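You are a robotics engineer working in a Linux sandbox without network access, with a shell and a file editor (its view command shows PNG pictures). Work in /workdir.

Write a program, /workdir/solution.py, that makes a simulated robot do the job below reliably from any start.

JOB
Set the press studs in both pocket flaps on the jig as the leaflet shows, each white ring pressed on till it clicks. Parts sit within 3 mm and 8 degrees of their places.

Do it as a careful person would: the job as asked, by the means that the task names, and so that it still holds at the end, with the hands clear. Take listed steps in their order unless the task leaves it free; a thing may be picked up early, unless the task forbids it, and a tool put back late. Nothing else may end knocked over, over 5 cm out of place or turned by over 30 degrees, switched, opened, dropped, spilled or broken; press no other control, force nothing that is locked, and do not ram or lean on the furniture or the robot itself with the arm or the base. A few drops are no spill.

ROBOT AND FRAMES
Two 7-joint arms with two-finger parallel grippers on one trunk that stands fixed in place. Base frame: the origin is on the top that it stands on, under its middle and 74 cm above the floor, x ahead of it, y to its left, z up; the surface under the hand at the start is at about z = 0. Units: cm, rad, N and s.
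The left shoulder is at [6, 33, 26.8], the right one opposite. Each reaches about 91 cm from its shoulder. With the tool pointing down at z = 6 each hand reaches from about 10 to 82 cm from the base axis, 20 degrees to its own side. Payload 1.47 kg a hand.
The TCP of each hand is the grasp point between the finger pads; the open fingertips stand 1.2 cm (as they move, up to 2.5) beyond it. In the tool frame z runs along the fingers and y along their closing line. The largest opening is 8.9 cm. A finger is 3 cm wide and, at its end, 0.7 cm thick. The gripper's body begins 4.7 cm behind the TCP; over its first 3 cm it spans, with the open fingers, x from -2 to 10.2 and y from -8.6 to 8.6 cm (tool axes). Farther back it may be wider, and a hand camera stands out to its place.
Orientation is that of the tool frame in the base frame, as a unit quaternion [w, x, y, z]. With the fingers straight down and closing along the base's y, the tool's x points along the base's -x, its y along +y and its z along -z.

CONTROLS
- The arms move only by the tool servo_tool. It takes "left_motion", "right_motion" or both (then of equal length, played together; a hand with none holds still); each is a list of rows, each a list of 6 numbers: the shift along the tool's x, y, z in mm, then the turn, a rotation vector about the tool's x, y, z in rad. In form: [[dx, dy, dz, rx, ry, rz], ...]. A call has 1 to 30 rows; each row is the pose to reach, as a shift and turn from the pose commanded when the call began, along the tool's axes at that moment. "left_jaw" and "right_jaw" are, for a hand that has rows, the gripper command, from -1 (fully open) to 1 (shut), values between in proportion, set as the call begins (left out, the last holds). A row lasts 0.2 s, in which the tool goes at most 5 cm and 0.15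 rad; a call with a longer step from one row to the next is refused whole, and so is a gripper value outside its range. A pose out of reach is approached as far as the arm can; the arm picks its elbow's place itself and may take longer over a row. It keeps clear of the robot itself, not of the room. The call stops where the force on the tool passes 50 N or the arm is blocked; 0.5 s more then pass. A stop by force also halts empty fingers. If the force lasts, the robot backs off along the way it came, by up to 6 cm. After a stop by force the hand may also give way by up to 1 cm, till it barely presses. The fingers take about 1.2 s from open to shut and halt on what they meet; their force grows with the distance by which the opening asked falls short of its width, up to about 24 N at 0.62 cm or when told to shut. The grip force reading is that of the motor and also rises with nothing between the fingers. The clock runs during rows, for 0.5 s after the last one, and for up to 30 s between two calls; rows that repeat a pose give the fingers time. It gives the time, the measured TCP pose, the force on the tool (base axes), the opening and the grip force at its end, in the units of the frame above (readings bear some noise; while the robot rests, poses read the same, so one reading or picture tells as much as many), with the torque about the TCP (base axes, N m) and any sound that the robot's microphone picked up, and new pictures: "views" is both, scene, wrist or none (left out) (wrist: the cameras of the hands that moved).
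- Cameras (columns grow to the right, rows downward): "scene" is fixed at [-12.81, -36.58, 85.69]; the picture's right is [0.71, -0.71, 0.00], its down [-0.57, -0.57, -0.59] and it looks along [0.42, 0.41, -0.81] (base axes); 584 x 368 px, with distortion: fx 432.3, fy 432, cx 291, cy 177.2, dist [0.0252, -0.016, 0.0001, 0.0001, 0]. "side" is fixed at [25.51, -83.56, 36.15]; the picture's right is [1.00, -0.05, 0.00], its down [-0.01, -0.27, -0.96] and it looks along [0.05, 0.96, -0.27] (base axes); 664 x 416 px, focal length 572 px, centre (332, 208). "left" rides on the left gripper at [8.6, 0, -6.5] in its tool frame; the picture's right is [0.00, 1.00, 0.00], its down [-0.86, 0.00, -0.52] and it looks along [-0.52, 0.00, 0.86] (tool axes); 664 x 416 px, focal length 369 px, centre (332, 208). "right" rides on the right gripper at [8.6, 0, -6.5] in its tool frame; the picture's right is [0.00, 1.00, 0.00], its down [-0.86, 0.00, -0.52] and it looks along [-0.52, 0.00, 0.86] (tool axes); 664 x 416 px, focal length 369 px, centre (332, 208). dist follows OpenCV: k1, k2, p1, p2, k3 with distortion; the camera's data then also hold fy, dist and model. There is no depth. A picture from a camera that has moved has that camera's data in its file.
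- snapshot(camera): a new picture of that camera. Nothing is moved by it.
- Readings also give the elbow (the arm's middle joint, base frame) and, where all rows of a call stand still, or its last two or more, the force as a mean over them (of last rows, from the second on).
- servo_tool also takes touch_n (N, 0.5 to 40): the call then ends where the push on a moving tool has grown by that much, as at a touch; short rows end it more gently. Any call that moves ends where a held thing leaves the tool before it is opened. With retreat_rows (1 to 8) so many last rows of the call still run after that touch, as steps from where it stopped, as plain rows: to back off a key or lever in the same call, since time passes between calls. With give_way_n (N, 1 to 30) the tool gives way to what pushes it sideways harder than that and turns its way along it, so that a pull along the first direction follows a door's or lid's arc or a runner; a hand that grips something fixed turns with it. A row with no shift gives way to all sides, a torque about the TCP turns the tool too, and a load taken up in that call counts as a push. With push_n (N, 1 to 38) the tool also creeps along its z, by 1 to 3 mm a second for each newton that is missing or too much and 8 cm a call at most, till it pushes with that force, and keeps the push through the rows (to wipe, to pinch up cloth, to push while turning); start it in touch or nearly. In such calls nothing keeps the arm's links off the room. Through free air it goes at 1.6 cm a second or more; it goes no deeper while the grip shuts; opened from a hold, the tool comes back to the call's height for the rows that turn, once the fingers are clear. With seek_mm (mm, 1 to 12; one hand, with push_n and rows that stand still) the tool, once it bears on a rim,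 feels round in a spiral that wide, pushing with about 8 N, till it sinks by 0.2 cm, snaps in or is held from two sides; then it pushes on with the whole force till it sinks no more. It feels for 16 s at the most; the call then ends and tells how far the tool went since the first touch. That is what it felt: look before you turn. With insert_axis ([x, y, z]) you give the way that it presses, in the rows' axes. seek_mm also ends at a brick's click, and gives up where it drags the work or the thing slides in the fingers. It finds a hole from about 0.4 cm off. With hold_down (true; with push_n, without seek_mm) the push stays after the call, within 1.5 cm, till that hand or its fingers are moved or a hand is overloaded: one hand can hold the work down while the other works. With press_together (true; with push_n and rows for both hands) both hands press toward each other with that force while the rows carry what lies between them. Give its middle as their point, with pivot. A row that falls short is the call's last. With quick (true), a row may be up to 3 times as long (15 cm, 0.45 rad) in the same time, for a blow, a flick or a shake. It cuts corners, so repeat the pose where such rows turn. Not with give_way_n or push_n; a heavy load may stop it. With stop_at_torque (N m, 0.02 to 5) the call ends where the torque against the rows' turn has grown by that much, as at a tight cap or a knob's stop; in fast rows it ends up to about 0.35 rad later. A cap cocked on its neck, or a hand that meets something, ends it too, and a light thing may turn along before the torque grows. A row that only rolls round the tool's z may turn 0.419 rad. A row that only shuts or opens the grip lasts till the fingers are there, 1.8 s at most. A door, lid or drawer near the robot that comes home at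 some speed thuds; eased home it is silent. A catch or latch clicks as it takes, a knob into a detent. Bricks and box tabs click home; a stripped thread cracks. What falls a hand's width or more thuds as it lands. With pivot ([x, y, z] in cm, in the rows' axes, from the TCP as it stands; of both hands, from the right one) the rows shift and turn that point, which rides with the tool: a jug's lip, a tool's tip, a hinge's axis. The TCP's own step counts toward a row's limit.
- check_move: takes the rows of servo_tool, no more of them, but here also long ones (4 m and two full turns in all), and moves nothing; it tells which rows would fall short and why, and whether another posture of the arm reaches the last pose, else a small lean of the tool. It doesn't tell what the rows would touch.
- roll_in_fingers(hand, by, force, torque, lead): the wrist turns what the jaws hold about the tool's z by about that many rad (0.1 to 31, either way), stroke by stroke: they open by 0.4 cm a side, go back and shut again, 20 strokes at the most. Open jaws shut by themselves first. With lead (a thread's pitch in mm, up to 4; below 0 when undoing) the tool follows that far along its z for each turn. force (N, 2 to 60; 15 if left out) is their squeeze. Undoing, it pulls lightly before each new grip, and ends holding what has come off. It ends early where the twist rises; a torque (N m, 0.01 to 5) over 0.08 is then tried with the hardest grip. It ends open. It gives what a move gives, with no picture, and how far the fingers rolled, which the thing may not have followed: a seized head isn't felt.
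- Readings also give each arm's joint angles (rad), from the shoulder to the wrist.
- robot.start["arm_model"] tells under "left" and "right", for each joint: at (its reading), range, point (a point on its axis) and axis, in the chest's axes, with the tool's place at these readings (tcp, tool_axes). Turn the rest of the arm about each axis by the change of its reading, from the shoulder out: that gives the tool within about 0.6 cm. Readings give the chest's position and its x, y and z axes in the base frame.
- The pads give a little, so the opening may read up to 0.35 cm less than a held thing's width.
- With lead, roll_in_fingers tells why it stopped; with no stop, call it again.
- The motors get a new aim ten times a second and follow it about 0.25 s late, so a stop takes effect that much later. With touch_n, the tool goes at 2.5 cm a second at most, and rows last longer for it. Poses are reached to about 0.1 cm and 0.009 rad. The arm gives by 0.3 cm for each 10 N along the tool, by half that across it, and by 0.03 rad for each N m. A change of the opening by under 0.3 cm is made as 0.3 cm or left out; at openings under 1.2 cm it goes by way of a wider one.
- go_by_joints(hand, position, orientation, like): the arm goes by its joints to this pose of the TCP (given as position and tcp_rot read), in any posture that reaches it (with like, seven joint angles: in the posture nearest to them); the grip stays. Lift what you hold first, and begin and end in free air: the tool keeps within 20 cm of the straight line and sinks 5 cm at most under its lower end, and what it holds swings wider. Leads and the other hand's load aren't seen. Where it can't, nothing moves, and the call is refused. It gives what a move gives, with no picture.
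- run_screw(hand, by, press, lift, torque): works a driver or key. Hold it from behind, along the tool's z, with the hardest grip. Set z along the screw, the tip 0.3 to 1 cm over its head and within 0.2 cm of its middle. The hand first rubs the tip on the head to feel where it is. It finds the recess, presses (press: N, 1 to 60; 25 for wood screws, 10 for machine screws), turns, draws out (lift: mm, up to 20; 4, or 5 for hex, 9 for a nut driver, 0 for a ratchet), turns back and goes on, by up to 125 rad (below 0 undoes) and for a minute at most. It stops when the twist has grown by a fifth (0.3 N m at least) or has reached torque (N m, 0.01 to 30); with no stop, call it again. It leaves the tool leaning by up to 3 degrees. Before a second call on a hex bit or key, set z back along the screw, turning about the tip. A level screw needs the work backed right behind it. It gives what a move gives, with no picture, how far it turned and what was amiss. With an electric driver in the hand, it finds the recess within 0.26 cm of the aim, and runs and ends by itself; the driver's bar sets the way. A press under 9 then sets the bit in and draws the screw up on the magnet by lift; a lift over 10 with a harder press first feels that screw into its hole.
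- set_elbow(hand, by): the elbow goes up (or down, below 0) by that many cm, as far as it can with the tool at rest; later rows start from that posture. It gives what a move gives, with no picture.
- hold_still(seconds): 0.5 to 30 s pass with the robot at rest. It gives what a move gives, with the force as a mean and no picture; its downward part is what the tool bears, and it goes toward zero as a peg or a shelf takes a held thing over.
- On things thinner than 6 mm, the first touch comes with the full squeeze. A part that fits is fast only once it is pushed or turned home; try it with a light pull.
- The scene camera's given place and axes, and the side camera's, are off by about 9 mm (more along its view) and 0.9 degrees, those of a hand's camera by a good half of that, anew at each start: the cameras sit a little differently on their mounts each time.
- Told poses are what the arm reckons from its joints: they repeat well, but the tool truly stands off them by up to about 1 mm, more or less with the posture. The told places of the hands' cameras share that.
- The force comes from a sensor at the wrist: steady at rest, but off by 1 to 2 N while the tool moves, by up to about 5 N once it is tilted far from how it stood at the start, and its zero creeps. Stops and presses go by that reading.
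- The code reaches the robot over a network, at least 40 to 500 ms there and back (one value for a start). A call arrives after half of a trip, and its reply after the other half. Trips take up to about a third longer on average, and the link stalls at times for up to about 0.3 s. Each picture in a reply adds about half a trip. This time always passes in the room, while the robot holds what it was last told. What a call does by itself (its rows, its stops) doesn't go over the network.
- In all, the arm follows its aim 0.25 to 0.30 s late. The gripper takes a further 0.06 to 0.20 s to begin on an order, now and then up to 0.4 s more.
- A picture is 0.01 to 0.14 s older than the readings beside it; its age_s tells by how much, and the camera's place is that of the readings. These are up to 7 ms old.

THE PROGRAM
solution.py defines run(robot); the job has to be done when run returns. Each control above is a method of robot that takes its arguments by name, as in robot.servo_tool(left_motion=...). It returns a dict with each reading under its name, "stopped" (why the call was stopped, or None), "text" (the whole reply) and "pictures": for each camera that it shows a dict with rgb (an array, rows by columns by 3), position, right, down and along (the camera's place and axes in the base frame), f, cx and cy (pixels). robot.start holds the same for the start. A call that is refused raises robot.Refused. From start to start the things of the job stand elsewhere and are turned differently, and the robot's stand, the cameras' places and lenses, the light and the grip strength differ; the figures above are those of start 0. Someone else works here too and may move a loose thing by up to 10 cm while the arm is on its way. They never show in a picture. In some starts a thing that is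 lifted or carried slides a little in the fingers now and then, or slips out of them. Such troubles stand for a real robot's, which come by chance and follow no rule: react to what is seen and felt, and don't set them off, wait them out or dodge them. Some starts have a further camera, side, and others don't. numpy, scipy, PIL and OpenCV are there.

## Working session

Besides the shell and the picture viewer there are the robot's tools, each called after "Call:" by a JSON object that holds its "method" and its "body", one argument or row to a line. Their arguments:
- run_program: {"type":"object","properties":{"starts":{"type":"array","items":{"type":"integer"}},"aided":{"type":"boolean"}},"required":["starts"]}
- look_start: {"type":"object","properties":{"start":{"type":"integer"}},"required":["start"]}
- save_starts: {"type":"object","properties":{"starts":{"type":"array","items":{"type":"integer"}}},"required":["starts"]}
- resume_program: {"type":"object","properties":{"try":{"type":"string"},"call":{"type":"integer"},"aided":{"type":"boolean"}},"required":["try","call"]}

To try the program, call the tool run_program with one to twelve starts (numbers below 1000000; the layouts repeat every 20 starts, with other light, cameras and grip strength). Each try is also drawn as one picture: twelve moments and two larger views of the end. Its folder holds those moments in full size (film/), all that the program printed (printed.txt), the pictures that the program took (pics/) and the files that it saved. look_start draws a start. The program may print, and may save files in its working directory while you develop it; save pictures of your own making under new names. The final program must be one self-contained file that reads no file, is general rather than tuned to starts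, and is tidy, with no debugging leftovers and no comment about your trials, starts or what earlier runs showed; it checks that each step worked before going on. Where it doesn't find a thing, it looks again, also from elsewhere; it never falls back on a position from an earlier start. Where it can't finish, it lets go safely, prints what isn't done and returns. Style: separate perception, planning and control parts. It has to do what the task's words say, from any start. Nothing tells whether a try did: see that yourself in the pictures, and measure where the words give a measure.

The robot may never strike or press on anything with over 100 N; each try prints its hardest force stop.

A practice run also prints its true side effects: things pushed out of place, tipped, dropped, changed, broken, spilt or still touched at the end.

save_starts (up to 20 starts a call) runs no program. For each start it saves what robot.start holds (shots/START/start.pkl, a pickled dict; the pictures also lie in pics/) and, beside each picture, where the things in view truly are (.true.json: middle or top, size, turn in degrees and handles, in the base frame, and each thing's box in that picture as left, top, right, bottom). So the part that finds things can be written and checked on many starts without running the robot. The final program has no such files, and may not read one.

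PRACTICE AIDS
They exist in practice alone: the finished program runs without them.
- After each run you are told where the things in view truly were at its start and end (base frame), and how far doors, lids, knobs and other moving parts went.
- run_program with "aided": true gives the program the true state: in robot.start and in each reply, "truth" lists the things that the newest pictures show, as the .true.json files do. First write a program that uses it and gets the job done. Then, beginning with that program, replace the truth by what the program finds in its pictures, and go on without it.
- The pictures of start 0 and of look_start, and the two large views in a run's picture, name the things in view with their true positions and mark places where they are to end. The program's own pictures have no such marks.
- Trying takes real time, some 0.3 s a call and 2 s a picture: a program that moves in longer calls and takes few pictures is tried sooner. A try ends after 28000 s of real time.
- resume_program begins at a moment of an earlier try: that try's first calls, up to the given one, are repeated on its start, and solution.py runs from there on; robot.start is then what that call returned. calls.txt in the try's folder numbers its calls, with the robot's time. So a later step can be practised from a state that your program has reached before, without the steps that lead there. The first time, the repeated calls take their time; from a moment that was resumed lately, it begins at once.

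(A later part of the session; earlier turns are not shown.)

View /workdir/tmp/s.png

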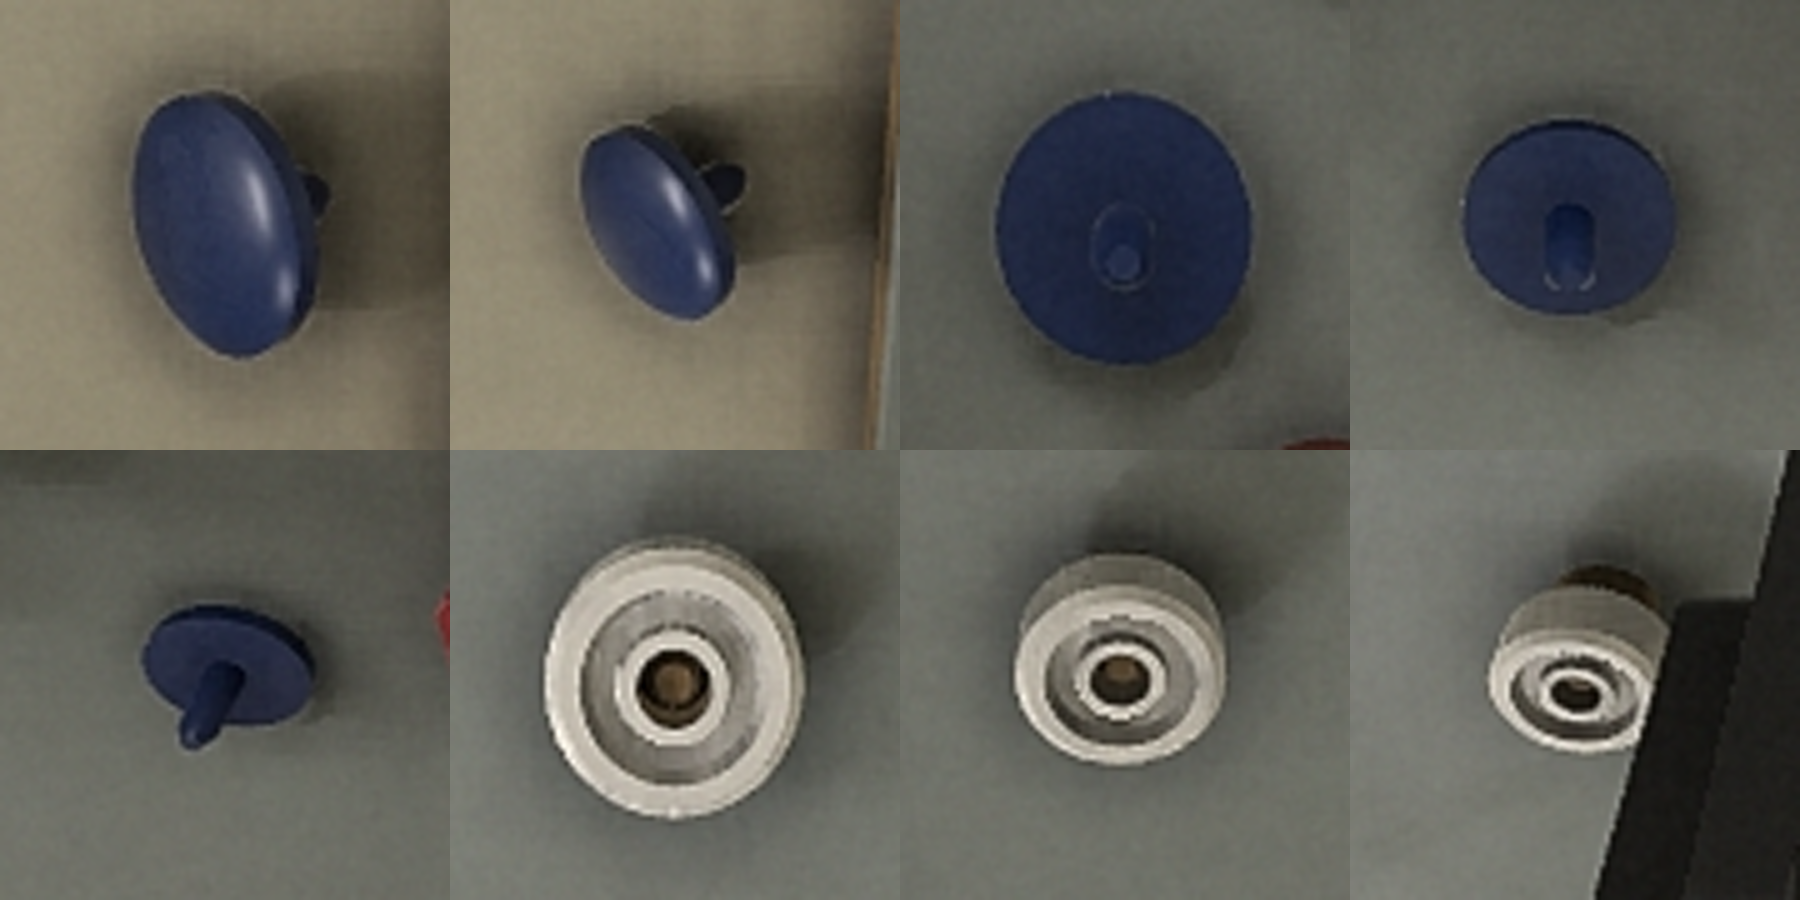

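Call:
{"method": "run_program", "body": {
  "starts": [4,7,9,17,16,18,28,19,24,26],
  "aided": true
}}

```text
start 4: the program ran to its end; ended at 124 s after 80 calls; force stops 0; side effects: none; picture: runs/007_start4/film.png
truly, at the start (base frame, cm): sewn pocket flap middle [42.2, 14.5, 2.4], turned -87.0 degrees; sewn pocket flap middle [42.2, -23.5, 2.4], turned -93.0 degrees; stud cap middle [25.4, 23.8, 1.6], turned -54.0 degrees; stud cap middle [19.3, 17.8, 1.0], turned 156.0 degrees; stud cap middle [50.7, 14.2, 1.6], turned 30.0 degrees; stud cap middle [32.5, 15.8, 2.0], turned 32.0 degrees; stud ring middle [25.7, -20.0, 1.9], turned -90.0 degrees; stud ring middle [25.7, -26.0, 1.9], turned -90.0 degrees; stud ring middle [31.7, -20.0, 1.9], turned -90.0 degrees; stud ring middle [31.7, -26.0, 1.9], turned -90.0 degrees; stud jig middle [31.2, -4.5, 2.5], turned -90.0 degrees; press stud board middle [36.2, -4.5, 1.2], turned -90.0 degrees; press stud leaflet middle [63.7, -3.6, 13.3], turned -91.0 degrees
truly, at the end (base frame, cm): sewn pocket flap middle [42.2, 14.5, 2.4], turned -87.0 degrees; sewn pocket flap middle [42.2, -23.5, 2.4], turned -93.0 degrees; stud cap middle [25.4, 23.8, 1.6], turned -54.0 degrees; stud cap middle [19.3, 17.8, 1.0], turned 156.0 degrees; stud cap middle [50.7, 14.2, 1.6], turned 30.0 degrees; stud cap middle [32.5, 15.8, 2.0], turned 32.0 degrees; stud ring middle [25.7, -20.0, 1.9], turned -90.0 degrees; stud ring middle [25.7, -26.0, 1.9], turned -90.0 degrees; stud ring middle [31.7, -20.0, 1.9], turned -90.0 degrees; stud ring middle [31.7, -26.0, 1.9], turned -90.0 degrees; stud jig middle [31.2, -4.5, 2.5], turned -90.0 degrees; press stud board middle [36.2, -4.5, 1.2], turned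 -90.0 degrees; press stud leaflet middle [63.7, -3.6, 13.3], turned -91.0 degrees
park left [37.98, 27.03, 49.98] [1.19, 34.61, 56.1] None
sv0 [-0.012  0.02  -0.019  0.001 -0.003 -0.004] elbow [13.09, -26.81, 54.99] j7 -2.642 -2.39 t 4.6
sv1 [ 0.019  0.006 -0.    -0.001  0.002 -0.001] elbow [11.2, -32.3, 56.11] j7 -2.773 -2.6 t 8.0
sv2 [ 0.031 -0.05   0.007 -0.001 -0.002  0.004] elbow [8.42, -31.71, 56.4] j7 -2.491 -2.21 t 11.5
sv3 [-0.012  0.007 -0.019  0.004 -0.001 -0.001] elbow [6.51, -32.41, 56.59] j7 -0.967 -0.52 t 17.1
sv4 [-0.022 -0.012  0.045  0.003 -0.001  0.005] elbow [-3.31, -36.2, 54.89] j7 0.087 0.12 t 21.3
rcal0 [ 0.01   0.04   0.03   0.004 -0.002  0.   ] elbow [6.4, -35.11, 56.51] j7 -2.234 -2.29 t 30.6
rcal1 [ 0.02  -0.02   0.04   0.004 -0.002 -0.   ] elbow [10.21, -28.69, 55.97] j7 -2.389 -2.39 t 33.1
rcal2 [ 0.04   0.008 -0.03  -0.003 -0.    -0.001] elbow [7.11, -33.3, 56.49] j7 -1.025 -1.06 t 37.9
rcal3 [ 0.007  0.027 -0.     0.002  0.001  0.001] elbow [5.79, -33.3, 56.6] j7 0.307 0.31 t 42.9
rcal4 [-0.03  -0.038 -0.05   0.002  0.001  0.001] elbow [5.08, -34.7, 56.52] j7 0.363 0.35 t 45.2
cap0a [-0.026  0.017 -0.03  -0.     0.004  0.004] elbow [9.7, -12.6, 48.21] j7 -1.114 -1.0 t 58.4
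cap0b [-0.    -0.02  -0.03  -0.002  0.     0.002] elbow [11.79, -13.09, 48.2] j7 -1.957 -1.91 t 62.3
cap1a [ 0.001 -0.05  -0.02   0.005 -0.003 -0.008] elbow [9.2, -18.07, 52.41] j7 -0.963 -0.93 t 70.0
cap1b [ 0.05  -0.03   0.01  -0.002 -0.    -0.004] elbow [10.49, -18.41, 52.3] j7 -1.829 -1.84 t 73.9
cap2a [-0.08  -0.012 -0.02   0.002  0.004  0.   ] elbow [20.9, -14.01, 44.3] j7 -1.518 -1.43 t 81.2
cap2b [ 0.04  -0.08   0.05   0.002  0.     0.006] elbow [22.5, -15.1, 43.89] j7 -2.349 -2.34 t 85.1
cap3a [ 0.008  0.07   0.06   0.002 -0.001  0.   ] elbow [14.2, -17.6, 50.89] j7 -1.173 -1.17 t 92.5
cap3b [-0.04  -0.02  -0.03   0.002 -0.    -0.002] elbow [16.08, -18.41, 50.71] j7 -2.019 -2.08 t 96.7
flap0a [-0.06   0.037 -0.02  -0.001 -0.004  0.004] elbow [18.21, -17.47, 49.09] j7 -1.504 -1.52 t 103.3
flap0b [-0.05   0.01  -0.    -0.     0.003  0.001] elbow [17.41, -16.2, 48.58] j7 -0.696 -0.65 t 107.2
flap1a [ 0.018 -0.041  0.04  -0.002  0.001  0.   ] elbow [7.69, -33.5, 56.5] j7 -2.149 -2.18 t 112.6
flap1b [ 0.01  -0.01  -0.     0.003  0.     0.001] elbow [9.11, -32.58, 56.4] j7 -1.297 -1.31 t 116.5
ring0a [-0.036 -0.02   0.02   0.002  0.005 -0.001] elbow [0.63, -35.87, 55.9] j7 -0.269 -0.27 t 120.3
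ring0b [-0.01  -0.01   0.02   0.001 -0.004  0.001] elbow [1.49, -37.22, 55.9] j7 -1.025 -1.1 t 124.0

start 7: the program ran to its end; ended at 113 s after 81 calls; force stops 0; side effects: none; picture: runs/007_start7/film.png
truly, at the start (base frame, cm): sewn pocket flap middle [42.2, 19.5, 2.4], turned -87.0 degrees; sewn pocket flap middle [42.2, -18.5, 2.4], turned -93.0 degrees; stud cap middle [16.1, 10.9, 0.7], turned 63.0 degrees; stud cap middle [31.1, 24.2, 1.6], turned -145.0 degrees; stud cap middle [43.3, 9.8, 1.6], turned -74.0 degrees; stud cap middle [32.1, 20.2, 1.9], turned -92.0 degrees; stud ring middle [25.7, -15.0, 1.9], turned -90.0 degrees; stud ring middle [25.7, -21.0, 1.9], turned -90.0 degrees; stud ring middle [31.7, -15.0, 1.9], turned -90.0 degrees; stud ring middle [31.7, -21.0, 1.9], turned -90.0 degrees; stud jig middle [31.2, 0.5, 2.5], turned -90.0 degrees; press stud board middle [36.2, 0.5, 1.2], turned -90.0 degrees; press stud leaflet middle [63.7, 0.5, 13.3], turned -90.0 degrees
truly, at the end (base frame, cm): sewn pocket flap middle [42.2, 19.5, 2.4], turned -87.0 degrees; sewn pocket flap middle [42.2, -18.5, 2.4], turned -93.0 degrees; stud cap middle [16.1, 10.9, 0.7], turned 63.0 degrees; stud cap middle [31.1, 24.2, 1.6], turned -145.0 degrees; stud cap middle [43.3, 9.8, 1.6], turned -74.0 degrees; stud cap middle [32.1, 20.2, 1.9], turned -92.0 degrees; stud ring middle [25.7, -15.0, 1.9], turned -90.0 degrees; stud ring middle [25.7, -21.0, 1.9], turned -90.0 degrees; stud ring middle [31.7, -15.0, 1.9], turned -90.0 degrees; stud ring middle [31.7, -21.0, 1.9], turned -90.0 degrees; stud jig middle [31.2, 0.5, 2.5], turned -90.0 degrees; press stud board middle [36.2, 0.5, 1.2], turned -90.0 degrees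; press stud leaflet middle [63.7, 0.5, 13.3], turned -90.0 degrees
park left [37.96, 26.97, 50.05] [1.29, 34.6, 56.2] None
sv0 [-0.009  0.03  -0.063 -0.001  0.    -0.002] elbow [13.41, -27.11, 54.99] j7 -2.63 -2.39 t 4.4
sv1 [0.016 0.007 0.01  0.002 0.004 0.001] elbow [12.8, -30.4, 55.7] j7 -2.78 -2.6 t 6.8
sv2 [0.017 0.    0.069 0.001 0.    0.002] elbow [10.3, -28.7, 55.9] j7 -2.433 -2.14 t 9.9
sv3 [ 0.074  0.017 -0.026  0.001 -0.    -0.   ] elbow [8.4, -28.81, 56.19] j7 -0.885 -0.47 t 14.9
sv4 [ 0.006 -0.025 -0.008 -0.003  0.001  0.001] elbow [0.5, -35.41, 56.01] j7 0.337 0.21 t 18.6
rcal0 [ 0.06   0.02   0.04  -0.006 -0.004 -0.   ] elbow [7.81, -31.41, 56.52] j7 -2.197 -2.22 t 27.3
rcal1 [-0.1   -0.01   0.01   0.004  0.    -0.   ] elbow [11.49, -25.71, 55.1] j7 -2.334 -2.3 t 29.4
rcal2 [-0.035 -0.023  0.02  -0.001 -0.002 -0.003] elbow [8.8, -29.99, 56.29] j7 -0.967 -0.97 t 33.8
rcal3 [-0.01   0.017 -0.05  -0.002  0.001 -0.001] elbow [8.18, -30.4, 56.38] j7 0.393 0.38 t 38.4
rcal4 [-0.001 -0.009  0.02  -0.002  0.001 -0.001] elbow [7.41, -31.29, 56.51] j7 0.447 0.43 t 40.2
cap0a [ 0.    -0.     0.06   0.001  0.003  0.003] elbow [8.31, -23.8, 55.01] j7 0.688 0.67 t 56.6
cap0b [-0.04   0.019 -0.03  -0.     0.003  0.001] elbow [8.52, -24.5, 55.21] j7 -0.211 -0.23 t 60.1
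cap1a [ 0.025 -0.031 -0.04  -0.002  0.001 -0.002] elbow [15.8, -13.09, 46.6] j7 -1.049 -1.08 t 66.0
cap1b [-0.04  -0.05  -0.02  -0.002 -0.002  0.004] elbow [17.81, -13.8, 46.2] j7 -1.89 -2.0 t 69.5
cap2a [ 0.045  0.023  0.04   0.002 -0.001 -0.007] elbow [18.72, -19.81, 50.29] j7 -1.36 -1.39 t 76.0
cap2b [-0.04   0.04  -0.02   0.002  0.     0.002] elbow [20.61, -21.0, 49.79] j7 -2.189 -2.3 t 79.4
cap3a [ 0.05   0.001  0.04   0.004  0.    -0.007] elbow [17.21, -16.1, 48.59] j7 -1.038 -1.13 t 85.3
cap3b [ 0.08  -0.03  -0.06  -0.004 -0.     0.006] elbow [19.3, -17.09, 48.2] j7 -1.862 -2.04 t 88.9
flap0a [-0.036  0.004 -0.06   0.002 -0.001  0.002] elbow [21.39, -16.08, 45.79] j7 -1.363 -1.47 t 94.6
flap0b [-0.    -0.    -0.04  -0.003 -0.003 -0.005] elbow [20.3, -14.71, 45.5] j7 -0.555 -0.6 t 98.1
flap1a [ 0.006  0.008  0.11  -0.004  0.001  0.   ] elbow [8.81, -31.61, 56.42] j7 -2.075 -2.06 t 102.8
flap1b [ 0.01  -0.04   0.02  -0.     0.     0.001] elbow [10.09, -31.21, 56.17] j7 -1.196 -1.19 t 106.2
ring0a [-0.05  -0.019  0.03  -0.001  0.002 -0.004] elbow [2.29, -33.0, 56.31] j7 -0.223 -0.13 t 109.5
ring0b [-0.03   0.02   0.05  -0.001  0.001  0.001] elbow [3.01, -33.82, 56.41] j7 -1.005 -0.96 t 112.7

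start 9: the program ran to its end; ended at 113 s after 80 calls; force stops 0; side effects: none; picture: runs/007_start9/film.png
truly, at the start (base frame, cm): sewn pocket flap middle [42.2, 9.5, 2.4], turned -87.0 degrees; sewn pocket flap middle [42.2, -28.5, 2.4], turned -93.0 degrees; stud cap middle [19.2, 16.7, 1.0], turned 154.0 degrees; stud cap middle [16.5, -15.0, 0.7], turned 130.0 degrees; stud cap middle [44.5, -2.3, 1.6], turned 98.0 degrees; stud cap middle [46.0, -17.8, 1.6], turned 83.0 degrees; stud ring middle [25.7, -25.0, 1.9], turned -90.0 degrees; stud ring middle [25.7, -31.0, 1.9], turned -90.0 degrees; stud ring middle [31.7, -25.0, 1.9], turned -90.0 degrees; stud ring middle [31.7, -31.0, 1.9], turned -90.0 degrees; press stud leaflet middle [63.6, -8.2, 13.3], turned -90.0 degrees; press stud board middle [36.2, -9.5, 1.2], turned -90.0 degrees; stud jig middle [31.2, -9.5, 2.5], turned -90.0 degrees
truly, at the end (base frame, cm): sewn pocket flap middle [42.2, 9.5, 2.4], turned -87.0 degrees; sewn pocket flap middle [42.2, -28.5, 2.4], turned -93.0 degrees; stud cap middle [19.2, 16.7, 1.0], turned 154.0 degrees; stud cap middle [16.5, -15.0, 0.7], turned 130.0 degrees; stud cap middle [44.5, -2.3, 1.6], turned 98.0 degrees; stud cap middle [46.0, -17.8, 1.6], turned 83.0 degrees; stud ring middle [25.7, -25.0, 1.9], turned -90.0 degrees; stud ring middle [25.7, -31.0, 1.9], turned -90.0 degrees; stud ring middle [31.7, -25.0, 1.9], turned -90.0 degrees; stud ring middle [31.7, -31.0, 1.9], turned -90.0 degrees; stud jig middle [31.2, -9.5, 2.5], turned -90.0 degrees; press stud board middle [36.2, -9.5, 1.2], turned -90.0 degrees; press stud leaflet middle [63.6, -8.2, 13.3], turned -90.0 degrees
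park left [37.99, 27.03, 50.04] [1.19, 34.59, 56.09] None
sv0 [-0.014  0.01   0.062  0.006 -0.002 -0.   ] elbow [10.38, -21.2, 53.79] j7 -2.815 -2.39 t 5.2
sv1 [-0.025  0.014  0.031 -0.003  0.004 -0.005] elbow [10.2, -39.4, 55.59] j7 -2.601 -2.6 t 8.7
sv2 [ 0.012  0.02   0.019 -0.002 -0.002  0.008] elbow [10.19, -38.88, 55.68] j7 -2.379 -2.3 t 12.0
sv3 [0.009 0.017 0.063 0.003 0.001 0.   ] elbow [7.02, -38.0, 56.1] j7 -0.902 -0.57 t 17.2
sv4 [-0.014  0.002  0.038  0.002  0.005 -0.   ] elbow [-4.5, -40.29, 53.69] j7 0.072 0.02 t 20.9
rcal0 [-0.05   0.02  -0.06   0.002  0.002  0.   ] elbow [7.5, -41.5, 55.29] j7 -2.154 -2.39 t 29.7
rcal1 [-0.09  -0.08   0.02   0.004 -0.002  0.   ] elbow [9.81, -32.7, 56.3] j7 -2.391 -2.48 t 31.8
rcal2 [-0.007 -0.046  0.    -0.002  0.001  0.003] elbow [6.8, -38.51, 55.98] j7 -0.984 -1.17 t 36.1
rcal3 [ 0.012  0.019 -0.02   0.004 -0.001 -0.001] elbow [4.91, -37.8, 56.19] j7 0.297 0.21 t 40.4
rcal4 [-0.028 -0.002 -0.     0.004 -0.001 -0.003] elbow [3.81, -39.11, 55.78] j7 0.346 0.24 t 42.4
cap0a [ 0.045 -0.041 -0.02   0.004  0.003 -0.002] elbow [4.5, -17.6, 52.31] j7 -1.138 -0.93 t 54.4
cap0b [ 0.05   0.01   0.02  -0.     0.    -0.002] elbow [6.29, -17.9, 52.5] j7 -1.99 -1.85 t 57.9
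cap1a [ 0.031  0.025 -0.    -0.004  0.002  0.   ] elbow [0.9, -50.1, 50.59] j7 -1.044 -1.2 t 65.1
cap1b [-0.01   0.01  -0.     0.002  0.     0.004] elbow [4.01, -51.0, 50.39] j7 -1.836 -2.13 t 68.6
cap2a [-0.027 -0.047 -0.03  -0.003  0.004  0.   ] elbow [11.81, -19.8, 52.8] j7 -1.829 -1.57 t 74.6
cap2b [-0.     0.    -0.01  -0.     0.002 -0.002] elbow [13.29, -20.79, 52.91] j7 -2.677 -2.48 t 78.2
cap3a [-0.025 -0.081 -0.    -0.004  0.     0.001] elbow [12.31, -28.1, 55.5] j7 -1.792 -1.7 t 84.5
cap3b [ 0.016 -0.003 -0.01   0.002 -0.     0.004] elbow [12.98, -27.98, 55.3] j7 -2.686 -2.6 t 88.0
flap0a [ 0.04   0.032  0.02  -0.001 -0.002 -0.006] elbow [13.51, -17.2, 50.9] j7 -1.742 -1.58 t 93.8
flap0b [ 0.03  -0.06   0.02   0.004 -0.001 -0.002] elbow [12.51, -15.3, 49.79] j7 -0.949 -0.71 t 97.3
flap1a [ 0.051 -0.017  0.02  -0.004  0.001  0.002] elbow [7.3, -38.2, 56.08] j7 -2.119 -2.32 t 102.2
flap1b [ 0.    -0.03  -0.06  -0.     0.003  0.002] elbow [8.5, -35.59, 56.39] j7 -1.33 -1.45 t 105.7
ring0a [-0.056  0.017  0.05  -0.004 -0.001  0.001] elbow [-0.3, -40.49, 54.88] j7 -0.218 -0.44 t 109.0
ring0b [ 0.05  -0.02   0.02   0.001  0.001 -0.005] elbow [0.6, -43.11, 54.29] j7 -0.96 -1.27 t 112.3

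start 17: the program ran to its end; ended at 121 s after 80 calls; force stops 0; side effects: none; picture: runs/007_start17/film.png
truly, at the start (base frame, cm): sewn pocket flap middle [42.2, 19.5, 2.4], turned -87.0 degrees; sewn pocket flap middle [42.2, -18.5, 2.4], turned -93.0 degrees; stud cap middle [16.6, -6.2, 0.7], turned 104.0 degrees; stud cap middle [19.2, -15.2, 1.0], turned 40.0 degrees; stud cap middle [49.5, 3.8, 1.6], turned 51.0 degrees; stud cap middle [46.4, -2.8, 1.6], turned 147.0 degrees; stud ring middle [25.7, -15.0, 1.9], turned -90.0 degrees; stud ring middle [25.7, -21.0, 1.9], turned -90.0 degrees; stud ring middle [31.7, -15.0, 1.9], turned -90.0 degrees; stud ring middle [31.7, -21.0, 1.9], turned -90.0 degrees; stud jig middle [31.2, 0.5, 2.5], turned -90.0 degrees; press stud board middle [36.2, 0.5, 1.2], turned -90.0 degrees; press stud leaflet middle [64.2, -3.3, 13.3], turned -91.0 degrees
truly, at the end (base frame, cm): sewn pocket flap middle [42.2, 19.5, 2.4], turned -87.0 degrees; sewn pocket flap middle [42.2, -18.5, 2.4], turned -93.0 degrees; stud cap middle [16.6, -6.2, 0.7], turned 104.0 degrees; stud cap middle [19.2, -15.2, 1.0], turned 40.0 degrees; stud cap middle [49.5, 3.8, 1.6], turned 51.0 degrees; stud cap middle [46.4, -2.8, 1.6], turned 147.0 degrees; stud ring middle [25.7, -15.0, 1.9], turned -90.0 degrees; stud ring middle [25.7, -21.0, 1.9], turned -90.0 degrees; stud ring middle [31.7, -15.0, 1.9], turned -90.0 degrees; stud ring middle [31.7, -21.0, 1.9], turned -90.0 degrees; stud jig middle [31.2, 0.5, 2.5], turned -90.0 degrees; press stud board middle [36.2, 0.5, 1.2], turned -90.0 degrees; press stud leaflet middle [64.2, -3.3, 13.3], turned -91.0 degrees
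park left [37.95, 27.01, 50.0] [1.28, 34.6, 56.2] None
sv0 [-0.009  0.01  -0.005  0.004  0.    -0.001] elbow [12.9, -26.1, 54.91] j7 -2.66 -2.39 t 4.2
sv1 [ 0.055 -0.017 -0.002 -0.004  0.002 -0.   ] elbow [12.6, -29.89, 55.71] j7 -2.8 -2.6 t 7.1
sv2 [-0.055  0.04   0.072  0.002  0.     0.001] elbow [10.19, -28.49, 55.88] j7 -2.438 -2.14 t 10.5
sv3 [-0.01  -0.013  0.017  0.001  0.003  0.001] elbow [8.52, -28.9, 56.2] j7 -0.885 -0.47 t 15.9
sv4 [ 0.031  0.043 -0.017 -0.004  0.005 -0.002] elbow [1.1, -36.0, 56.0] j7 0.384 0.21 t 19.9
rcal0 [-0.03  -0.04  -0.08   0.     0.002  0.006] elbow [8.09, -31.5, 56.49] j7 -2.187 -2.22 t 29.1
rcal1 [ 0.01  -0.04  -0.03  -0.     0.002 -0.004] elbow [10.8, -25.2, 55.08] j7 -2.374 -2.3 t 31.5
rcal2 [-0.001  0.007  0.04  -0.003  0.002 -0.003] elbow [8.98, -30.19, 56.31] j7 -0.956 -0.97 t 36.3
rcal3 [ 0.057  0.022 -0.02   0.002 -0.001 -0.003] elbow [8.5, -30.61, 56.41] j7 0.396 0.38 t 41.1
rcal4 [-0.04  -0.021  0.01   0.001 -0.002 -0.003] elbow [8.19, -31.8, 56.52] j7 0.478 0.43 t 43.4
cap0a [ 0.013  0.006 -0.    -0.002 -0.001  0.   ] elbow [4.99, -38.92, 56.0] j7 0.005 -0.05 t 57.6
cap0b [ 0.021  0.041 -0.     0.    -0.002 -0.002] elbow [2.82, -38.8, 55.79] j7 0.831 0.87 t 61.5
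cap1a [ 0.026 -0.017  0.01  -0.004 -0.     0.   ] elbow [0.9, -48.11, 51.99] j7 -1.119 -1.31 t 70.0
cap1b [ 0.02   0.02   0.01  -0.    -0.004  0.002] elbow [4.21, -49.6, 51.41] j7 -1.902 -2.24 t 73.8
cap2a [ 0.045  0.023  0.05   0.003 -0.004 -0.002] elbow [14.51, -14.31, 48.31] j7 -1.855 -1.54 t 80.4
cap2b [-0.02   0.01   0.01  -0.002  0.     0.004] elbow [16.5, -16.11, 48.9] j7 -2.676 -2.45 t 84.2
cap3a [ 0.002  0.014  0.07   0.002 -0.001 -0.004] elbow [13.0, -19.33, 52.3] j7 -1.862 -1.6 t 90.7
cap3b [-0.04   0.05  -0.03   0.     0.004  0.002] elbow [14.51, -20.51, 52.4] j7 -2.7 -2.51 t 94.5
flap0a [ 0.061 -0.052  0.04   0.003  0.001  0.   ] elbow [14.3, -11.09, 45.1] j7 -1.677 -1.47 t 100.5
flap0b [-0.     0.01   0.02  -0.001 -0.001  0.001] elbow [13.1, -9.61, 43.78] j7 -0.876 -0.6 t 104.3
flap1a [-0.069  0.058  0.04  -0.002  0.005 -0.002] elbow [9.8, -34.11, 56.31] j7 -1.977 -2.06 t 109.3
flap1b [ 0.04   0.09   0.04   0.    -0.003  0.001] elbow [10.5, -31.89, 56.21] j7 -1.157 -1.19 t 113.2
ring0a [ 0.014 -0.015  0.01  -0.004 -0.001 -0.008] elbow [6.3, -38.39, 56.1] j7 0.059 -0.13 t 116.8
ring0b [-0.06  -0.     0.05   0.001  0.001  0.006] elbow [7.3, -39.9, 55.69] j7 -0.698 -0.96 t 120.4

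start 16: the program ran to its end; ended at 112 s after 74 calls; force stops 0; side effects: none; picture: runs/007_start16/film.png
truly, at the start (base frame, cm): sewn pocket flap middle [42.2, 4.5, 2.4], turned -87.0 degrees; sewn pocket flap middle [42.2, -33.5, 2.4], turned -93.0 degrees; stud cap middle [18.1, 6.3, 0.7], turned 149.0 degrees; stud cap middle [19.1, -22.8, 0.7], turned -34.0 degrees; stud cap middle [51.4, 2.2, 1.6], turned -163.0 degrees; stud cap middle [45.2, -11.2, 1.6], turned 83.0 degrees; stud ring middle [25.7, -30.0, 1.9], turned -90.0 degrees; stud ring middle [25.7, -36.0, 1.9], turned -90.0 degrees; stud ring middle [31.7, -30.0, 1.9], turned -90.0 degrees; stud ring middle [31.7, -36.0, 1.9], turned -90.0 degrees; stud jig middle [31.2, -14.5, 2.5], turned -90.0 degrees; press stud board middle [36.2, -14.5, 1.2], turned -90.0 degrees; press stud leaflet middle [64.6, -15.6, 13.3], turned -89.0 degrees
truly, at the end (base frame, cm): sewn pocket flap middle [42.2, 4.5, 2.4], turned -87.0 degrees; sewn pocket flap middle [42.2, -33.5, 2.4], turned -93.0 degrees; stud cap middle [18.1, 6.3, 0.7], turned 149.0 degrees; stud cap middle [19.1, -22.8, 0.7], turned -34.0 degrees; stud cap middle [51.4, 2.2, 1.6], turned -163.0 degrees; stud cap middle [45.2, -11.2, 1.6], turned 83.0 degrees; stud ring middle [25.7, -30.0, 1.9], turned -90.0 degrees; stud ring middle [25.7, -36.0, 1.9], turned -90.0 degrees; stud ring middle [31.7, -30.0, 1.9], turned -90.0 degrees; stud ring middle [31.7, -36.0, 1.9], turned -90.0 degrees; stud jig middle [31.2, -14.5, 2.5], turned -90.0 degrees; press stud board middle [36.2, -14.5, 1.2], turned -90.0 degrees; press stud leaflet middle [64.6, -15.6, 13.3], turned -89.0 degrees
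park left [38.03, 26.93, 50.02] [1.4, 34.58, 56.2] None
sv0 [ 0.026  0.     0.015  0.004 -0.002 -0.001] elbow [10.39, -21.3, 53.81] j7 -2.81 -2.39 t 5.7
sv1 [-0.029  0.008  0.006 -0.003 -0.002 -0.   ] elbow [8.39, -40.81, 55.39] j7 -2.569 -2.6 t 9.8
sv2 [ 0.017  0.02   0.01  -0.    -0.002  0.   ] elbow [8.29, -41.79, 55.11] j7 -2.433 -2.42 t 13.2
sv3 [ 0.    -0.043  0.     0.005 -0.002  0.004] elbow [4.11, -41.1, 55.4] j7 -0.983 -0.63 t 18.5
sv4 [-0.017  0.028  0.013  0.007  0.002 -0.001] elbow [-7.89, -39.9, 52.2] j7 -0.178 -0.09 t 22.3
rcal0 [ 0.03   0.01   0.04  -0.002  0.     0.002] elbow [4.0, -44.3, 54.29] j7 -2.251 -2.51 t 31.4
rcal1 [-0.02  -0.07  -0.04  -0.002  0.     0.002] elbow [8.4, -36.3, 56.3] j7 -2.433 -2.59 t 33.6
rcal2 [ 0.001 -0.002  0.05  -0.002  0.001 -0.   ] elbow [3.29, -39.79, 55.61] j7 -1.129 -1.3 t 38.0
rcal3 [ 0.003  0.014  0.03  -0.006 -0.002 -0.001] elbow [0.7, -38.52, 55.59] j7 0.141 0.09 t 42.8
rcal4 [-0.004  0.035 -0.    -0.006 -0.002  0.001] elbow [-1.31, -40.1, 54.8] j7 0.162 0.11 t 44.8
cap0a [-0.044 -0.009 -0.    -0.001 -0.003  0.003] elbow [7.81, -26.9, 55.91] j7 0.6 0.6 t 62.1
cap0b [-0.04  -0.021 -0.02  -0.003 -0.    -0.002] elbow [7.69, -27.7, 56.0] j7 -0.3 -0.31 t 65.8
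cap2a [ 0.045  0.023 -0.01   0.002 -0.001 -0.004] elbow [18.11, -17.9, 49.4] j7 -1.752 -1.58 t 72.5
cap2b [-0.02   0.02  -0.05  -0.     0.    -0.002] elbow [19.6, -19.29, 49.4] j7 -2.59 -2.49 t 76.2
cap3a [ 0.058  0.006  0.03  -0.    -0.    -0.002] elbow [13.6, -27.38, 55.0] j7 -1.749 -1.7 t 83.1
cap3b [-0.024 -0.074 -0.02  -0.    -0.002  0.005] elbow [14.3, -27.5, 54.91] j7 -2.63 -2.6 t 86.8
flap0a [ 0.029 -0.012  0.02  -0.003 -0.001 -0.004] elbow [15.4, -22.69, 53.11] j7 -1.655 -1.64 t 92.4
flap0b [ 0.02  -0.04  -0.06   0.003  0.     0.001] elbow [15.41, -21.4, 52.51] j7 -0.822 -0.77 t 96.0
flap1a [-0.002  0.028  0.04  -0.006  0.002  0.002] elbow [6.41, -35.42, 56.5] j7 -2.368 -2.46 t 101.1
flap1b [ 0.02   0.01  -0.01  -0.001 -0.004 -0.002] elbow [7.9, -34.29, 56.5] j7 -1.525 -1.59 t 104.9
ring0a [-0.022 -0.006 -0.    -0.004  0.     0.003] elbow [-4.09, -35.9, 54.6] j7 -0.689 -0.86 t 108.4
ring0b [-0.01  -0.01  -0.     0.004 -0.004 -0.002] elbow [-4.21, -38.41, 54.21] j7 -1.428 -1.69 t 111.8

start 18: the program ran to its end; ended at 104 s after 76 calls; force stops 0; side effects: none; picture: runs/007_start18/film.png
truly, at the start (base frame, cm): sewn pocket flap middle [42.2, 19.5, 2.4], turned -87.0 degrees; sewn pocket flap middle [42.2, -18.5, 2.4], turned -93.0 degrees; stud cap middle [18.8, 13.2, 0.7], turned -16.0 degrees; stud cap middle [19.0, 26.9, 0.7], turned -54.0 degrees; stud cap middle [51.4, 3.7, 1.6], turned 23.0 degrees; stud cap middle [31.4, 13.1, 1.6], turned 66.0 degrees; stud ring middle [25.7, -15.0, 1.9], turned -90.0 degrees; stud ring middle [25.7, -21.0, 1.9], turned -90.0 degrees; stud ring middle [31.7, -15.0, 1.9], turned -90.0 degrees; stud ring middle [31.7, -21.0, 1.9], turned -90.0 degrees; stud jig middle [31.2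, 0.5, 2.5], turned -90.0 degrees; press stud board middle [36.2, 0.5, 1.2], turned -90.0 degrees; press stud leaflet middle [63.7, 0.5, 13.3], turned -90.0 degrees
truly, at the end (base frame, cm): sewn pocket flap middle [42.2, 19.5, 2.4], turned -87.0 degrees; sewn pocket flap middle [42.2, -18.5, 2.4], turned -93.0 degrees; stud cap middle [18.8, 13.2, 0.7], turned -16.0 degrees; stud cap middle [19.0, 26.9, 0.7], turned -54.0 degrees; stud cap middle [51.4, 3.7, 1.6], turned 23.0 degrees; stud cap middle [31.4, 13.1, 1.6], turned 66.0 degrees; stud ring middle [25.7, -15.0, 1.9], turned -90.0 degrees; stud ring middle [25.7, -21.0, 1.9], turned -90.0 degrees; stud ring middle [31.7, -15.0, 1.9], turned -90.0 degrees; stud ring middle [31.7, -21.0, 1.9], turned -90.0 degrees; stud jig middle [31.2, 0.5, 2.5], turned -90.0 degrees; press stud board middle [36.2, 0.5, 1.2], turned -90.0 degrees; press stud leaflet middle [63.7, 0.5, 13.3], turned -90.0 degrees
park left [38.02, 26.99, 50.06] [1.3, 34.59, 56.21] None
sv0 [ 0.021  0.02   0.024  0.002 -0.003 -0.001] elbow [13.23, -26.9, 55.0] j7 -2.634 -2.39 t 4.3
sv1 [ 0.035 -0.056  0.021 -0.     0.002  0.003] elbow [12.7, -30.32, 55.69] j7 -2.786 -2.6 t 7.0
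sv2 [ 0.002 -0.01   0.036 -0.001  0.003  0.002] elbow [10.2, -28.68, 56.0] j7 -2.436 -2.14 t 10.2
sv3 [ 0.012 -0.013 -0.039 -0.     0.001  0.001] elbow [8.4, -28.9, 56.21] j7 -0.885 -0.47 t 15.4
sv4 [ 0.002  0.011  0.001  0.006  0.002 -0.001] elbow [1.1, -36.0, 55.99] j7 0.356 0.21 t 19.2
rcal0 [-0.06   0.01  -0.03   0.006 -0.002  0.006] elbow [8.11, -31.4, 56.5] j7 -2.183 -2.22 t 28.1
rcal1 [-0.06   0.02   0.02  -0.002 -0.    -0.004] elbow [11.3, -25.63, 55.09] j7 -2.351 -2.3 t 30.4
rcal2 [ 0.001 -0.002 -0.01   0.003  0.    -0.001] elbow [8.89, -30.01, 56.3] j7 -0.965 -0.97 t 35.0
rcal3 [-0.058 -0.     0.03   0.001  0.004 -0.005] elbow [8.2, -30.49, 56.38] j7 0.389 0.38 t 39.6
rcal4 [-0.006  0.058 -0.03   0.001  0.002  0.005] elbow [7.49, -31.4, 56.5] j7 0.452 0.43 t 41.6
cap0a [ 0.013  0.048  0.01   0.004 -0.002 -0.002] elbow [9.1, -21.49, 54.11] j7 -0.949 -0.94 t 53.9
cap0b [-0.01   0.03  -0.01   0.    -0.004  0.006] elbow [9.99, -21.69, 53.99] j7 -1.819 -1.86 t 57.5
UNREACH cap1a [19.  26.9  9. ] -52.0
UNREACH cap1b [19.8 26.9  9. ] -0.0
cap2a [ 0.011  0.034  0.01  -0.001  0.003 -0.002] elbow [19.61, -18.91, 49.2] j7 -1.656 -1.56 t 65.2
cap2b [-0.     0.01  -0.03   0.002 -0.004 -0.   ] elbow [21.08, -20.22, 48.99] j7 -2.492 -2.47 t 68.8
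cap3a [-0.008 -0.006  0.04   0.004 -0.002 -0.002] elbow [13.2, -19.4, 52.31] j7 -1.185 -1.17 t 75.3
cap3b [-0.03  -0.03  -0.01  -0.002 -0.002 -0.002] elbow [14.81, -20.08, 52.18] j7 -2.04 -2.09 t 78.9
flap0a [-0.018 -0.037  0.09   0.003  0.001 -0.002] elbow [19.02, -14.39, 46.13] j7 -1.473 -1.47 t 84.4
flap0b [0.01  0.03  0.07  0.004 0.001 0.006] elbow [17.61, -12.91, 45.39] j7 -0.674 -0.6 t 88.0
flap1a [ 0.011 -0.049 -0.06  -0.003 -0.001  0.002] elbow [8.99, -32.51, 56.41] j7 -2.033 -2.06 t 92.8
flap1b [ 0.04  -0.04  -0.02   0.001 -0.001  0.004] elbow [10.22, -31.5, 56.2] j7 -1.18 -1.19 t 96.5
ring0a [ 0.017  0.056 -0.01  -0.004 -0.001 -0.004] elbow [3.82, -34.99, 56.4] j7 -0.112 -0.13 t 99.9
ring0b [-0.05  -0.01  -0.01   0.003  0.     0.001] elbow [4.32, -35.9, 56.4] j7 -0.906 -0.96 t 103.3

start 28: the program ran to its end; ended at 90 s after 61 calls; force stops 0; side effects: none; picture: runs/007_start28/film.png
truly, at the start (base frame, cm): sewn pocket flap middle [37.2, 9.5, 2.4], turned -87.0 degrees; sewn pocket flap middle [37.2, -28.5, 2.4], turned -93.0 degrees; stud cap middle [24.2, 10.3, 1.6], turned -81.0 degrees; stud cap middle [13.3, 14.8, 0.5], turned 174.0 degrees; stud cap middle [40.0, -0.7, 1.6], turned 66.0 degrees; stud cap middle [28.2, -20.8, 1.6], turned -39.0 degrees; stud ring middle [20.7, -25.0, 1.9], turned -90.0 degrees; stud ring middle [20.7, -31.0, 1.9], turned -90.0 degrees; stud ring middle [26.7, -25.0, 1.9], turned -90.0 degrees; stud ring middle [26.7, -31.0, 1.9], turned -90.0 degrees; press stud leaflet middle [59.0, -9.8, 13.3], turned -91.0 degrees; press stud board middle [31.2, -9.5, 1.2], turned -90.0 degrees; stud jig middle [26.2, -9.5, 2.5], turned -90.0 degrees
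truly, at the end (base frame, cm): sewn pocket flap middle [37.2, 9.5, 2.4], turned -87.0 degrees; sewn pocket flap middle [37.2, -28.5, 2.4], turned -93.0 degrees; stud cap middle [24.2, 10.3, 1.6], turned -81.0 degrees; stud cap middle [13.3, 14.8, 0.5], turned 174.0 degrees; stud cap middle [40.0, -0.7, 1.6], turned 66.0 degrees; stud cap middle [28.2, -20.8, 1.6], turned -39.0 degrees; stud ring middle [20.7, -25.0, 1.9], turned -90.0 degrees; stud ring middle [20.7, -31.0, 1.9], turned -90.0 degrees; stud ring middle [26.7, -25.0, 1.9], turned -90.0 degrees; stud ring middle [26.7, -31.0, 1.9], turned -90.0 degrees; stud jig middle [26.2, -9.5, 2.5], turned -90.0 degrees; press stud board middle [31.2, -9.5, 1.2], turned -90.0 degrees; press stud leaflet middle [59.0, -9.8, 13.3], turned -91.0 degrees
park left [38.0, 27.07, 50.03] [1.31, 34.7, 56.11] None
UNREACH sv0 [36. -5. 26.] -0.0
UNREACH sv1 [ 34.9 -29.1  26. ] -23.0
UNREACH sv2 [22.2 -9.5 26. ] -0.0
UNREACH sv3 [26.2  6.5 26. ] -90.0
UNREACH sv4 [ 34.8 -11.6  26. ] -149.0
UNREACH rcal0 [26.2 -9.5 17. ] 0.0
UNREACH rcal1 [31.2 -9.5 10. ] 0.0
UNREACH rcal2 [ 27.  -12.4  11. ] -74.0
UNREACH rcal3 [26.2 -9.5 15. ] -149.0
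UNREACH rcal4 [ 21.9 -12.1  10. ] -149.0
cap0a [-0.012  0.016 -0.05  -0.     0.004  0.007] elbow [13.4, -24.19, 54.3] j7 -0.937 -1.07 t 25.0
cap0b [-0.01   0.01  -0.01  -0.004  0.002  0.   ] elbow [14.8, -24.49, 54.01] j7 -1.808 -1.98 t 28.8
cap1a [ 0.003 -0.036 -0.05  -0.     0.    -0.003] elbow [14.39, -21.99, 53.1] j7 1.0 0.75 t 40.4
cap1b [-0.02   0.019 -0.     0.003  0.    -0.002] elbow [16.7, -23.0, 52.69] j7 0.182 -0.15 t 44.2
cap2a [-0.066 -0.014 -0.03   0.005 -0.003  0.002] elbow [18.1, -29.61, 53.8] j7 -1.253 -1.48 t 50.8
cap2b [ 0.03  -0.02   0.02  -0.004 -0.004 -0.002] elbow [20.1, -31.39, 52.99] j7 -2.072 -2.39 t 54.6
cap3a [-0.029 -0.046  0.01  -0.003  0.004  0.003] elbow [-9.59, -25.41, 51.01] j7 -2.218 -1.7 t 60.8
cap3b [0.041 0.032 0.04  0.002 0.002 0.005] elbow [-6.6, -29.1, 53.48] j7 -2.951 -2.6 t 64.5
flap0a [-0.058  0.009  0.11  -0.001 -0.002 -0.002] elbow [22.8, -27.0, 50.7] j7 -1.15 -1.5 t 70.0
flap0b [ 0.     0.     0.01   0.004 -0.004  0.001] elbow [21.51, -25.09, 50.89] j7 -0.344 -0.63 t 73.7
flap1a [ 0.092 -0.077 -0.01  -0.002 -0.006  0.   ] elbow [0.51, -28.09, 55.59] j7 -2.51 -2.3 t 78.9
flap1b [-0.02   0.02   0.01  -0.     0.003  0.001] elbow [2.4, -27.01, 55.7] j7 -1.7 -1.43 t 82.6
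ring0a [-0.057  0.002  0.04  -0.     0.     0.001] elbow [-12.49, -25.5, 48.9] j7 -0.852 -0.37 t 86.5
ring0b [ 0.04  -0.01  -0.01  -0.001  0.001  0.004] elbow [-11.41, -29.1, 50.59] j7 -1.56 -1.2 t 90.0

start 19: the program ran to its end; ended at 106 s after 80 calls; force stops 0; side effects: none; picture: runs/007_start19/film.png
truly, at the start (base frame, cm): sewn pocket flap middle [42.2, 19.5, 2.4], turned -87.0 degrees; sewn pocket flap middle [42.2, -18.5, 2.4], turned -93.0 degrees; stud cap middle [17.9, 15.5, 0.7], turned -108.0 degrees; stud cap middle [25.1, 12.4, 1.6], turned 100.0 degrees; stud cap middle [31.7, 22.0, 2.4], turned -90.0 degrees; stud cap middle [36.4, 20.3, 1.6], turned -86.0 degrees; stud ring middle [25.7, -15.0, 1.9], turned -90.0 degrees; stud ring middle [25.7, -21.0, 1.9], turned -90.0 degrees; stud ring middle [31.7, -15.0, 1.9], turned -90.0 degrees; stud ring middle [31.7, -21.0, 1.9], turned -90.0 degrees; stud jig middle [31.2, 0.5, 2.5], turned -90.0 degrees; press stud board middle [36.2, 0.5, 1.2], turned -90.0 degrees; press stud leaflet middle [64.4, -2.0, 13.3], turned -91.0 degrees
truly, at the end (base frame, cm): sewn pocket flap middle [42.2, 19.5, 2.4], turned -87.0 degrees; sewn pocket flap middle [42.2, -18.5, 2.4], turned -93.0 degrees; stud cap middle [17.9, 15.5, 0.7], turned -108.0 degrees; stud cap middle [28.8, 16.6, 1.6], turned 101.0 degrees; stud cap middle [31.7, 22.0, 2.4], turned -90.0 degrees; stud cap middle [36.4, 20.3, 1.6], turned -86.0 degrees; stud ring middle [25.7, -15.0, 1.9], turned -90.0 degrees; stud ring middle [25.7, -21.0, 1.9], turned -90.0 degrees; stud ring middle [31.7, -15.0, 1.9], turned -90.0 degrees; stud ring middle [31.7, -21.0, 1.9], turned -90.0 degrees; stud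 jig middle [31.2, 0.5, 2.5], turned -90.0 degrees; press stud board middle [36.2, 0.5, 1.2], turned -90.0 degrees; press stud leaflet middle [64.4, -2.0, 13.3], turned -91.0 degrees
park left [37.96, 27.0, 50.03] [1.2, 34.4, 56.19] None
sv0 [-0.038  0.03  -0.034  0.001  0.    -0.002] elbow [13.31, -26.92, 55.01] j7 -2.637 -2.39 t 4.2
sv1 [ 0.012 -0.029 -0.051  0.     0.001  0.001] elbow [12.7, -30.29, 55.71] j7 -2.786 -2.6 t 6.6
sv2 [ 0.046 -0.03   0.039 -0.001  0.     0.004] elbow [10.2, -28.71, 56.01] j7 -2.435 -2.14 t 9.5
sv3 [ 0.003  0.017  0.014 -0.005  0.001 -0.005] elbow [8.4, -28.9, 56.2] j7 -0.887 -0.47 t 14.5
sv4 [ 0.051 -0.017  0.019  0.003  0.001  0.003] elbow [1.0, -35.81, 55.99] j7 0.361 0.21 t 18.1
rcal0 [ 0.    -0.01   0.02  -0.002 -0.006 -0.002] elbow [8.01, -31.49, 56.51] j7 -2.19 -2.22 t 26.6
rcal1 [ 0.02  -0.03  -0.03   0.004  0.004 -0.002] elbow [11.3, -25.58, 55.11] j7 -2.349 -2.3 t 28.6
rcal2 [ 0.027 -0.057  0.03  -0.     0.003 -0.001] elbow [8.88, -30.1, 56.29] j7 -0.967 -0.97 t 33.0
rcal3 [-0.046 -0.039  0.03  -0.002 -0.001  0.001] elbow [8.31, -30.41, 56.4] j7 0.398 0.38 t 37.3
rcal4 [-0.052  0.018 -0.05  -0.002 -0.001  0.001] elbow [7.51, -31.42, 56.5] j7 0.452 0.43 t 39.1
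cap0a [-0.039 -0.031 -0.04   0.004  0.    -0.002] elbow [8.21, -19.8, 53.4] j7 -0.955 -0.91 t 50.9
cap0b [-0.02  -0.01   0.03   0.002 -0.    -0.004] elbow [9.1, -19.89, 53.29] j7 -1.841 -1.83 t 54.2
cap1a [ 0.002  0.014 -0.04  -0.002  0.001  0.002] elbow [10.01, -20.79, 53.71] j7 -1.108 -1.07 t 60.4
cap1b [-0.01   0.02   0.02  -0.002 -0.     0.   ] elbow [11.2, -21.1, 53.58] j7 -1.984 -1.98 t 63.8
cap2a [ 0.052  0.015  0.05   0.005 -0.003  0.   ] elbow [13.59, -13.3, 47.7] j7 -1.161 -1.11 t 69.3
cap2b [ 0.01  -0.05   0.03  -0.004 -0.002  0.006] elbow [15.6, -14.1, 47.7] j7 -2.0 -2.02 t 72.7
cap3a [-0.031  0.039 -0.03   0.003  0.001 -0.   ] elbow [15.89, -13.91, 47.39] j7 -1.227 -1.19 t 78.9
cap3b [ 0.06  -0.02  -0.03  -0.002 -0.002 -0.002] elbow [17.81, -14.78, 47.22] j7 -2.065 -2.1 t 82.2
flap0a [ 0.039  0.046  0.06   0.005  0.002 -0.002] elbow [18.88, -14.19, 45.99] j7 -1.484 -1.47 t 87.8
flap0b [ 0.01  -0.01   0.03   0.006  0.    -0.001] elbow [17.41, -12.7, 45.32] j7 -0.688 -0.6 t 91.1
flap1a [ 0.014 -0.077 -0.01  -0.003 -0.003  0.   ] elbow [8.9, -32.4, 56.41] j7 -2.039 -2.06 t 95.7
flap1b [ 0.03  -0.03   0.04   0.    -0.003  0.004] elbow [10.22, -31.39, 56.21] j7 -1.176 -1.19 t 99.1
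ring0a [ 0.014 -0.001  0.04  -0.004 -0.001 -0.004] elbow [3.89, -35.09, 56.4] j7 -0.108 -0.13 t 102.2
ring0b [-0.03  -0.01   0.02  -0.     0.006  0.004] elbow [4.4, -35.99, 56.39] j7 -0.899 -0.96 t 105.4

start 24: the program ran to its end; ended at 117 s after 80 calls; force stops 0; side effects: none; picture: runs/007_start24/film.png
truly, at the start (base frame, cm): sewn pocket flap middle [42.2, 14.5, 2.4], turned -87.0 degrees; sewn pocket flap middle [42.2, -23.5, 2.4], turned -93.0 degrees; stud cap middle [25.4, 23.8, 1.6], turned -54.0 degrees; stud cap middle [19.3, 17.8, 1.0], turned 156.0 degrees; stud cap middle [50.7, 14.2, 1.6], turned 30.0 degrees; stud cap middle [32.5, 15.8, 2.0], turned 32.0 degrees; stud ring middle [25.7, -20.0, 1.9], turned -90.0 degrees; stud ring middle [25.7, -26.0, 1.9], turned -90.0 degrees; stud ring middle [31.7, -20.0, 1.9], turned -90.0 degrees; stud ring middle [31.7, -26.0, 1.9], turned -90.0 degrees; press stud leaflet middle [63.7, -3.7, 13.3], turned -91.0 degrees; press stud board middle [36.2, -4.5, 1.2], turned -90.0 degrees; stud jig middle [31.2, -4.5, 2.5], turned -90.0 degrees
truly, at the end (base frame, cm): sewn pocket flap middle [42.2, 14.5, 2.4], turned -87.0 degrees; sewn pocket flap middle [42.2, -23.5, 2.4], turned -93.0 degrees; stud cap middle [25.4, 23.8, 1.6], turned -54.0 degrees; stud cap middle [19.3, 17.8, 1.0], turned 156.0 degrees; stud cap middle [50.7, 14.2, 1.6], turned 30.0 degrees; stud cap middle [32.5, 15.8, 2.0], turned 32.0 degrees; stud ring middle [25.7, -20.0, 1.9], turned -90.0 degrees; stud ring middle [25.7, -26.0, 1.9], turned -90.0 degrees; stud ring middle [31.7, -20.0, 1.9], turned -90.0 degrees; stud ring middle [31.7, -26.0, 1.9], turned -90.0 degrees; stud jig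 middle [31.2, -4.5, 2.5], turned -90.0 degrees; press stud board middle [36.2, -4.5, 1.2], turned -90.0 degrees; press stud leaflet middle [63.7, -3.7, 13.3], turned -91.0 degrees
park left [37.99, 27.0, 50.02] [1.3, 34.6, 56.21] None
sv0 [-0.01   0.    -0.041 -0.    -0.002  0.   ] elbow [11.21, -23.1, 54.4] j7 -2.756 -2.39 t 4.4
sv1 [ 0.015 -0.013 -0.003  0.001  0.003 -0.003] elbow [11.31, -31.99, 56.08] j7 -2.782 -2.6 t 7.5
sv2 [-0.029  0.05   0.029  0.004 -0.002  0.001] elbow [10.22, -33.41, 56.29] j7 -2.423 -2.21 t 10.8
sv3 [ 0.007  0.027 -0.031  0.004  0.002  0.   ] elbow [8.4, -33.7, 56.5] j7 -0.88 -0.52 t 16.1
sv4 [ 0.034  0.026 -0.003  0.003  0.003  0.   ] elbow [-0.39, -39.91, 54.99] j7 0.323 0.12 t 20.0
rcal0 [ 0.02   0.     0.02  -0.002 -0.002  0.004] elbow [9.99, -38.1, 55.8] j7 -2.077 -2.29 t 29.0
rcal1 [-0.07  -0.01   0.05  -0.    -0.    -0.004] elbow [9.7, -28.1, 55.89] j7 -2.433 -2.39 t 31.3
rcal2 [ 0.078  0.019  0.02  -0.002  0.001  0.001] elbow [9.58, -35.6, 56.19] j7 -0.892 -1.06 t 36.0
rcal3 [-0.038 -0.034  0.05  -0.002  0.001 -0.001] elbow [8.3, -35.51, 56.41] j7 0.426 0.31 t 40.5
rcal4 [-0.099 -0.021 -0.08   0.003 -0.003 -0.001] elbow [7.79, -36.9, 56.3] j7 0.497 0.35 t 42.6
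cap0a [ 0.07  -0.072 -0.02   0.002 -0.001  0.   ] elbow [3.09, -10.11, 45.6] j7 -1.358 -1.0 t 55.0
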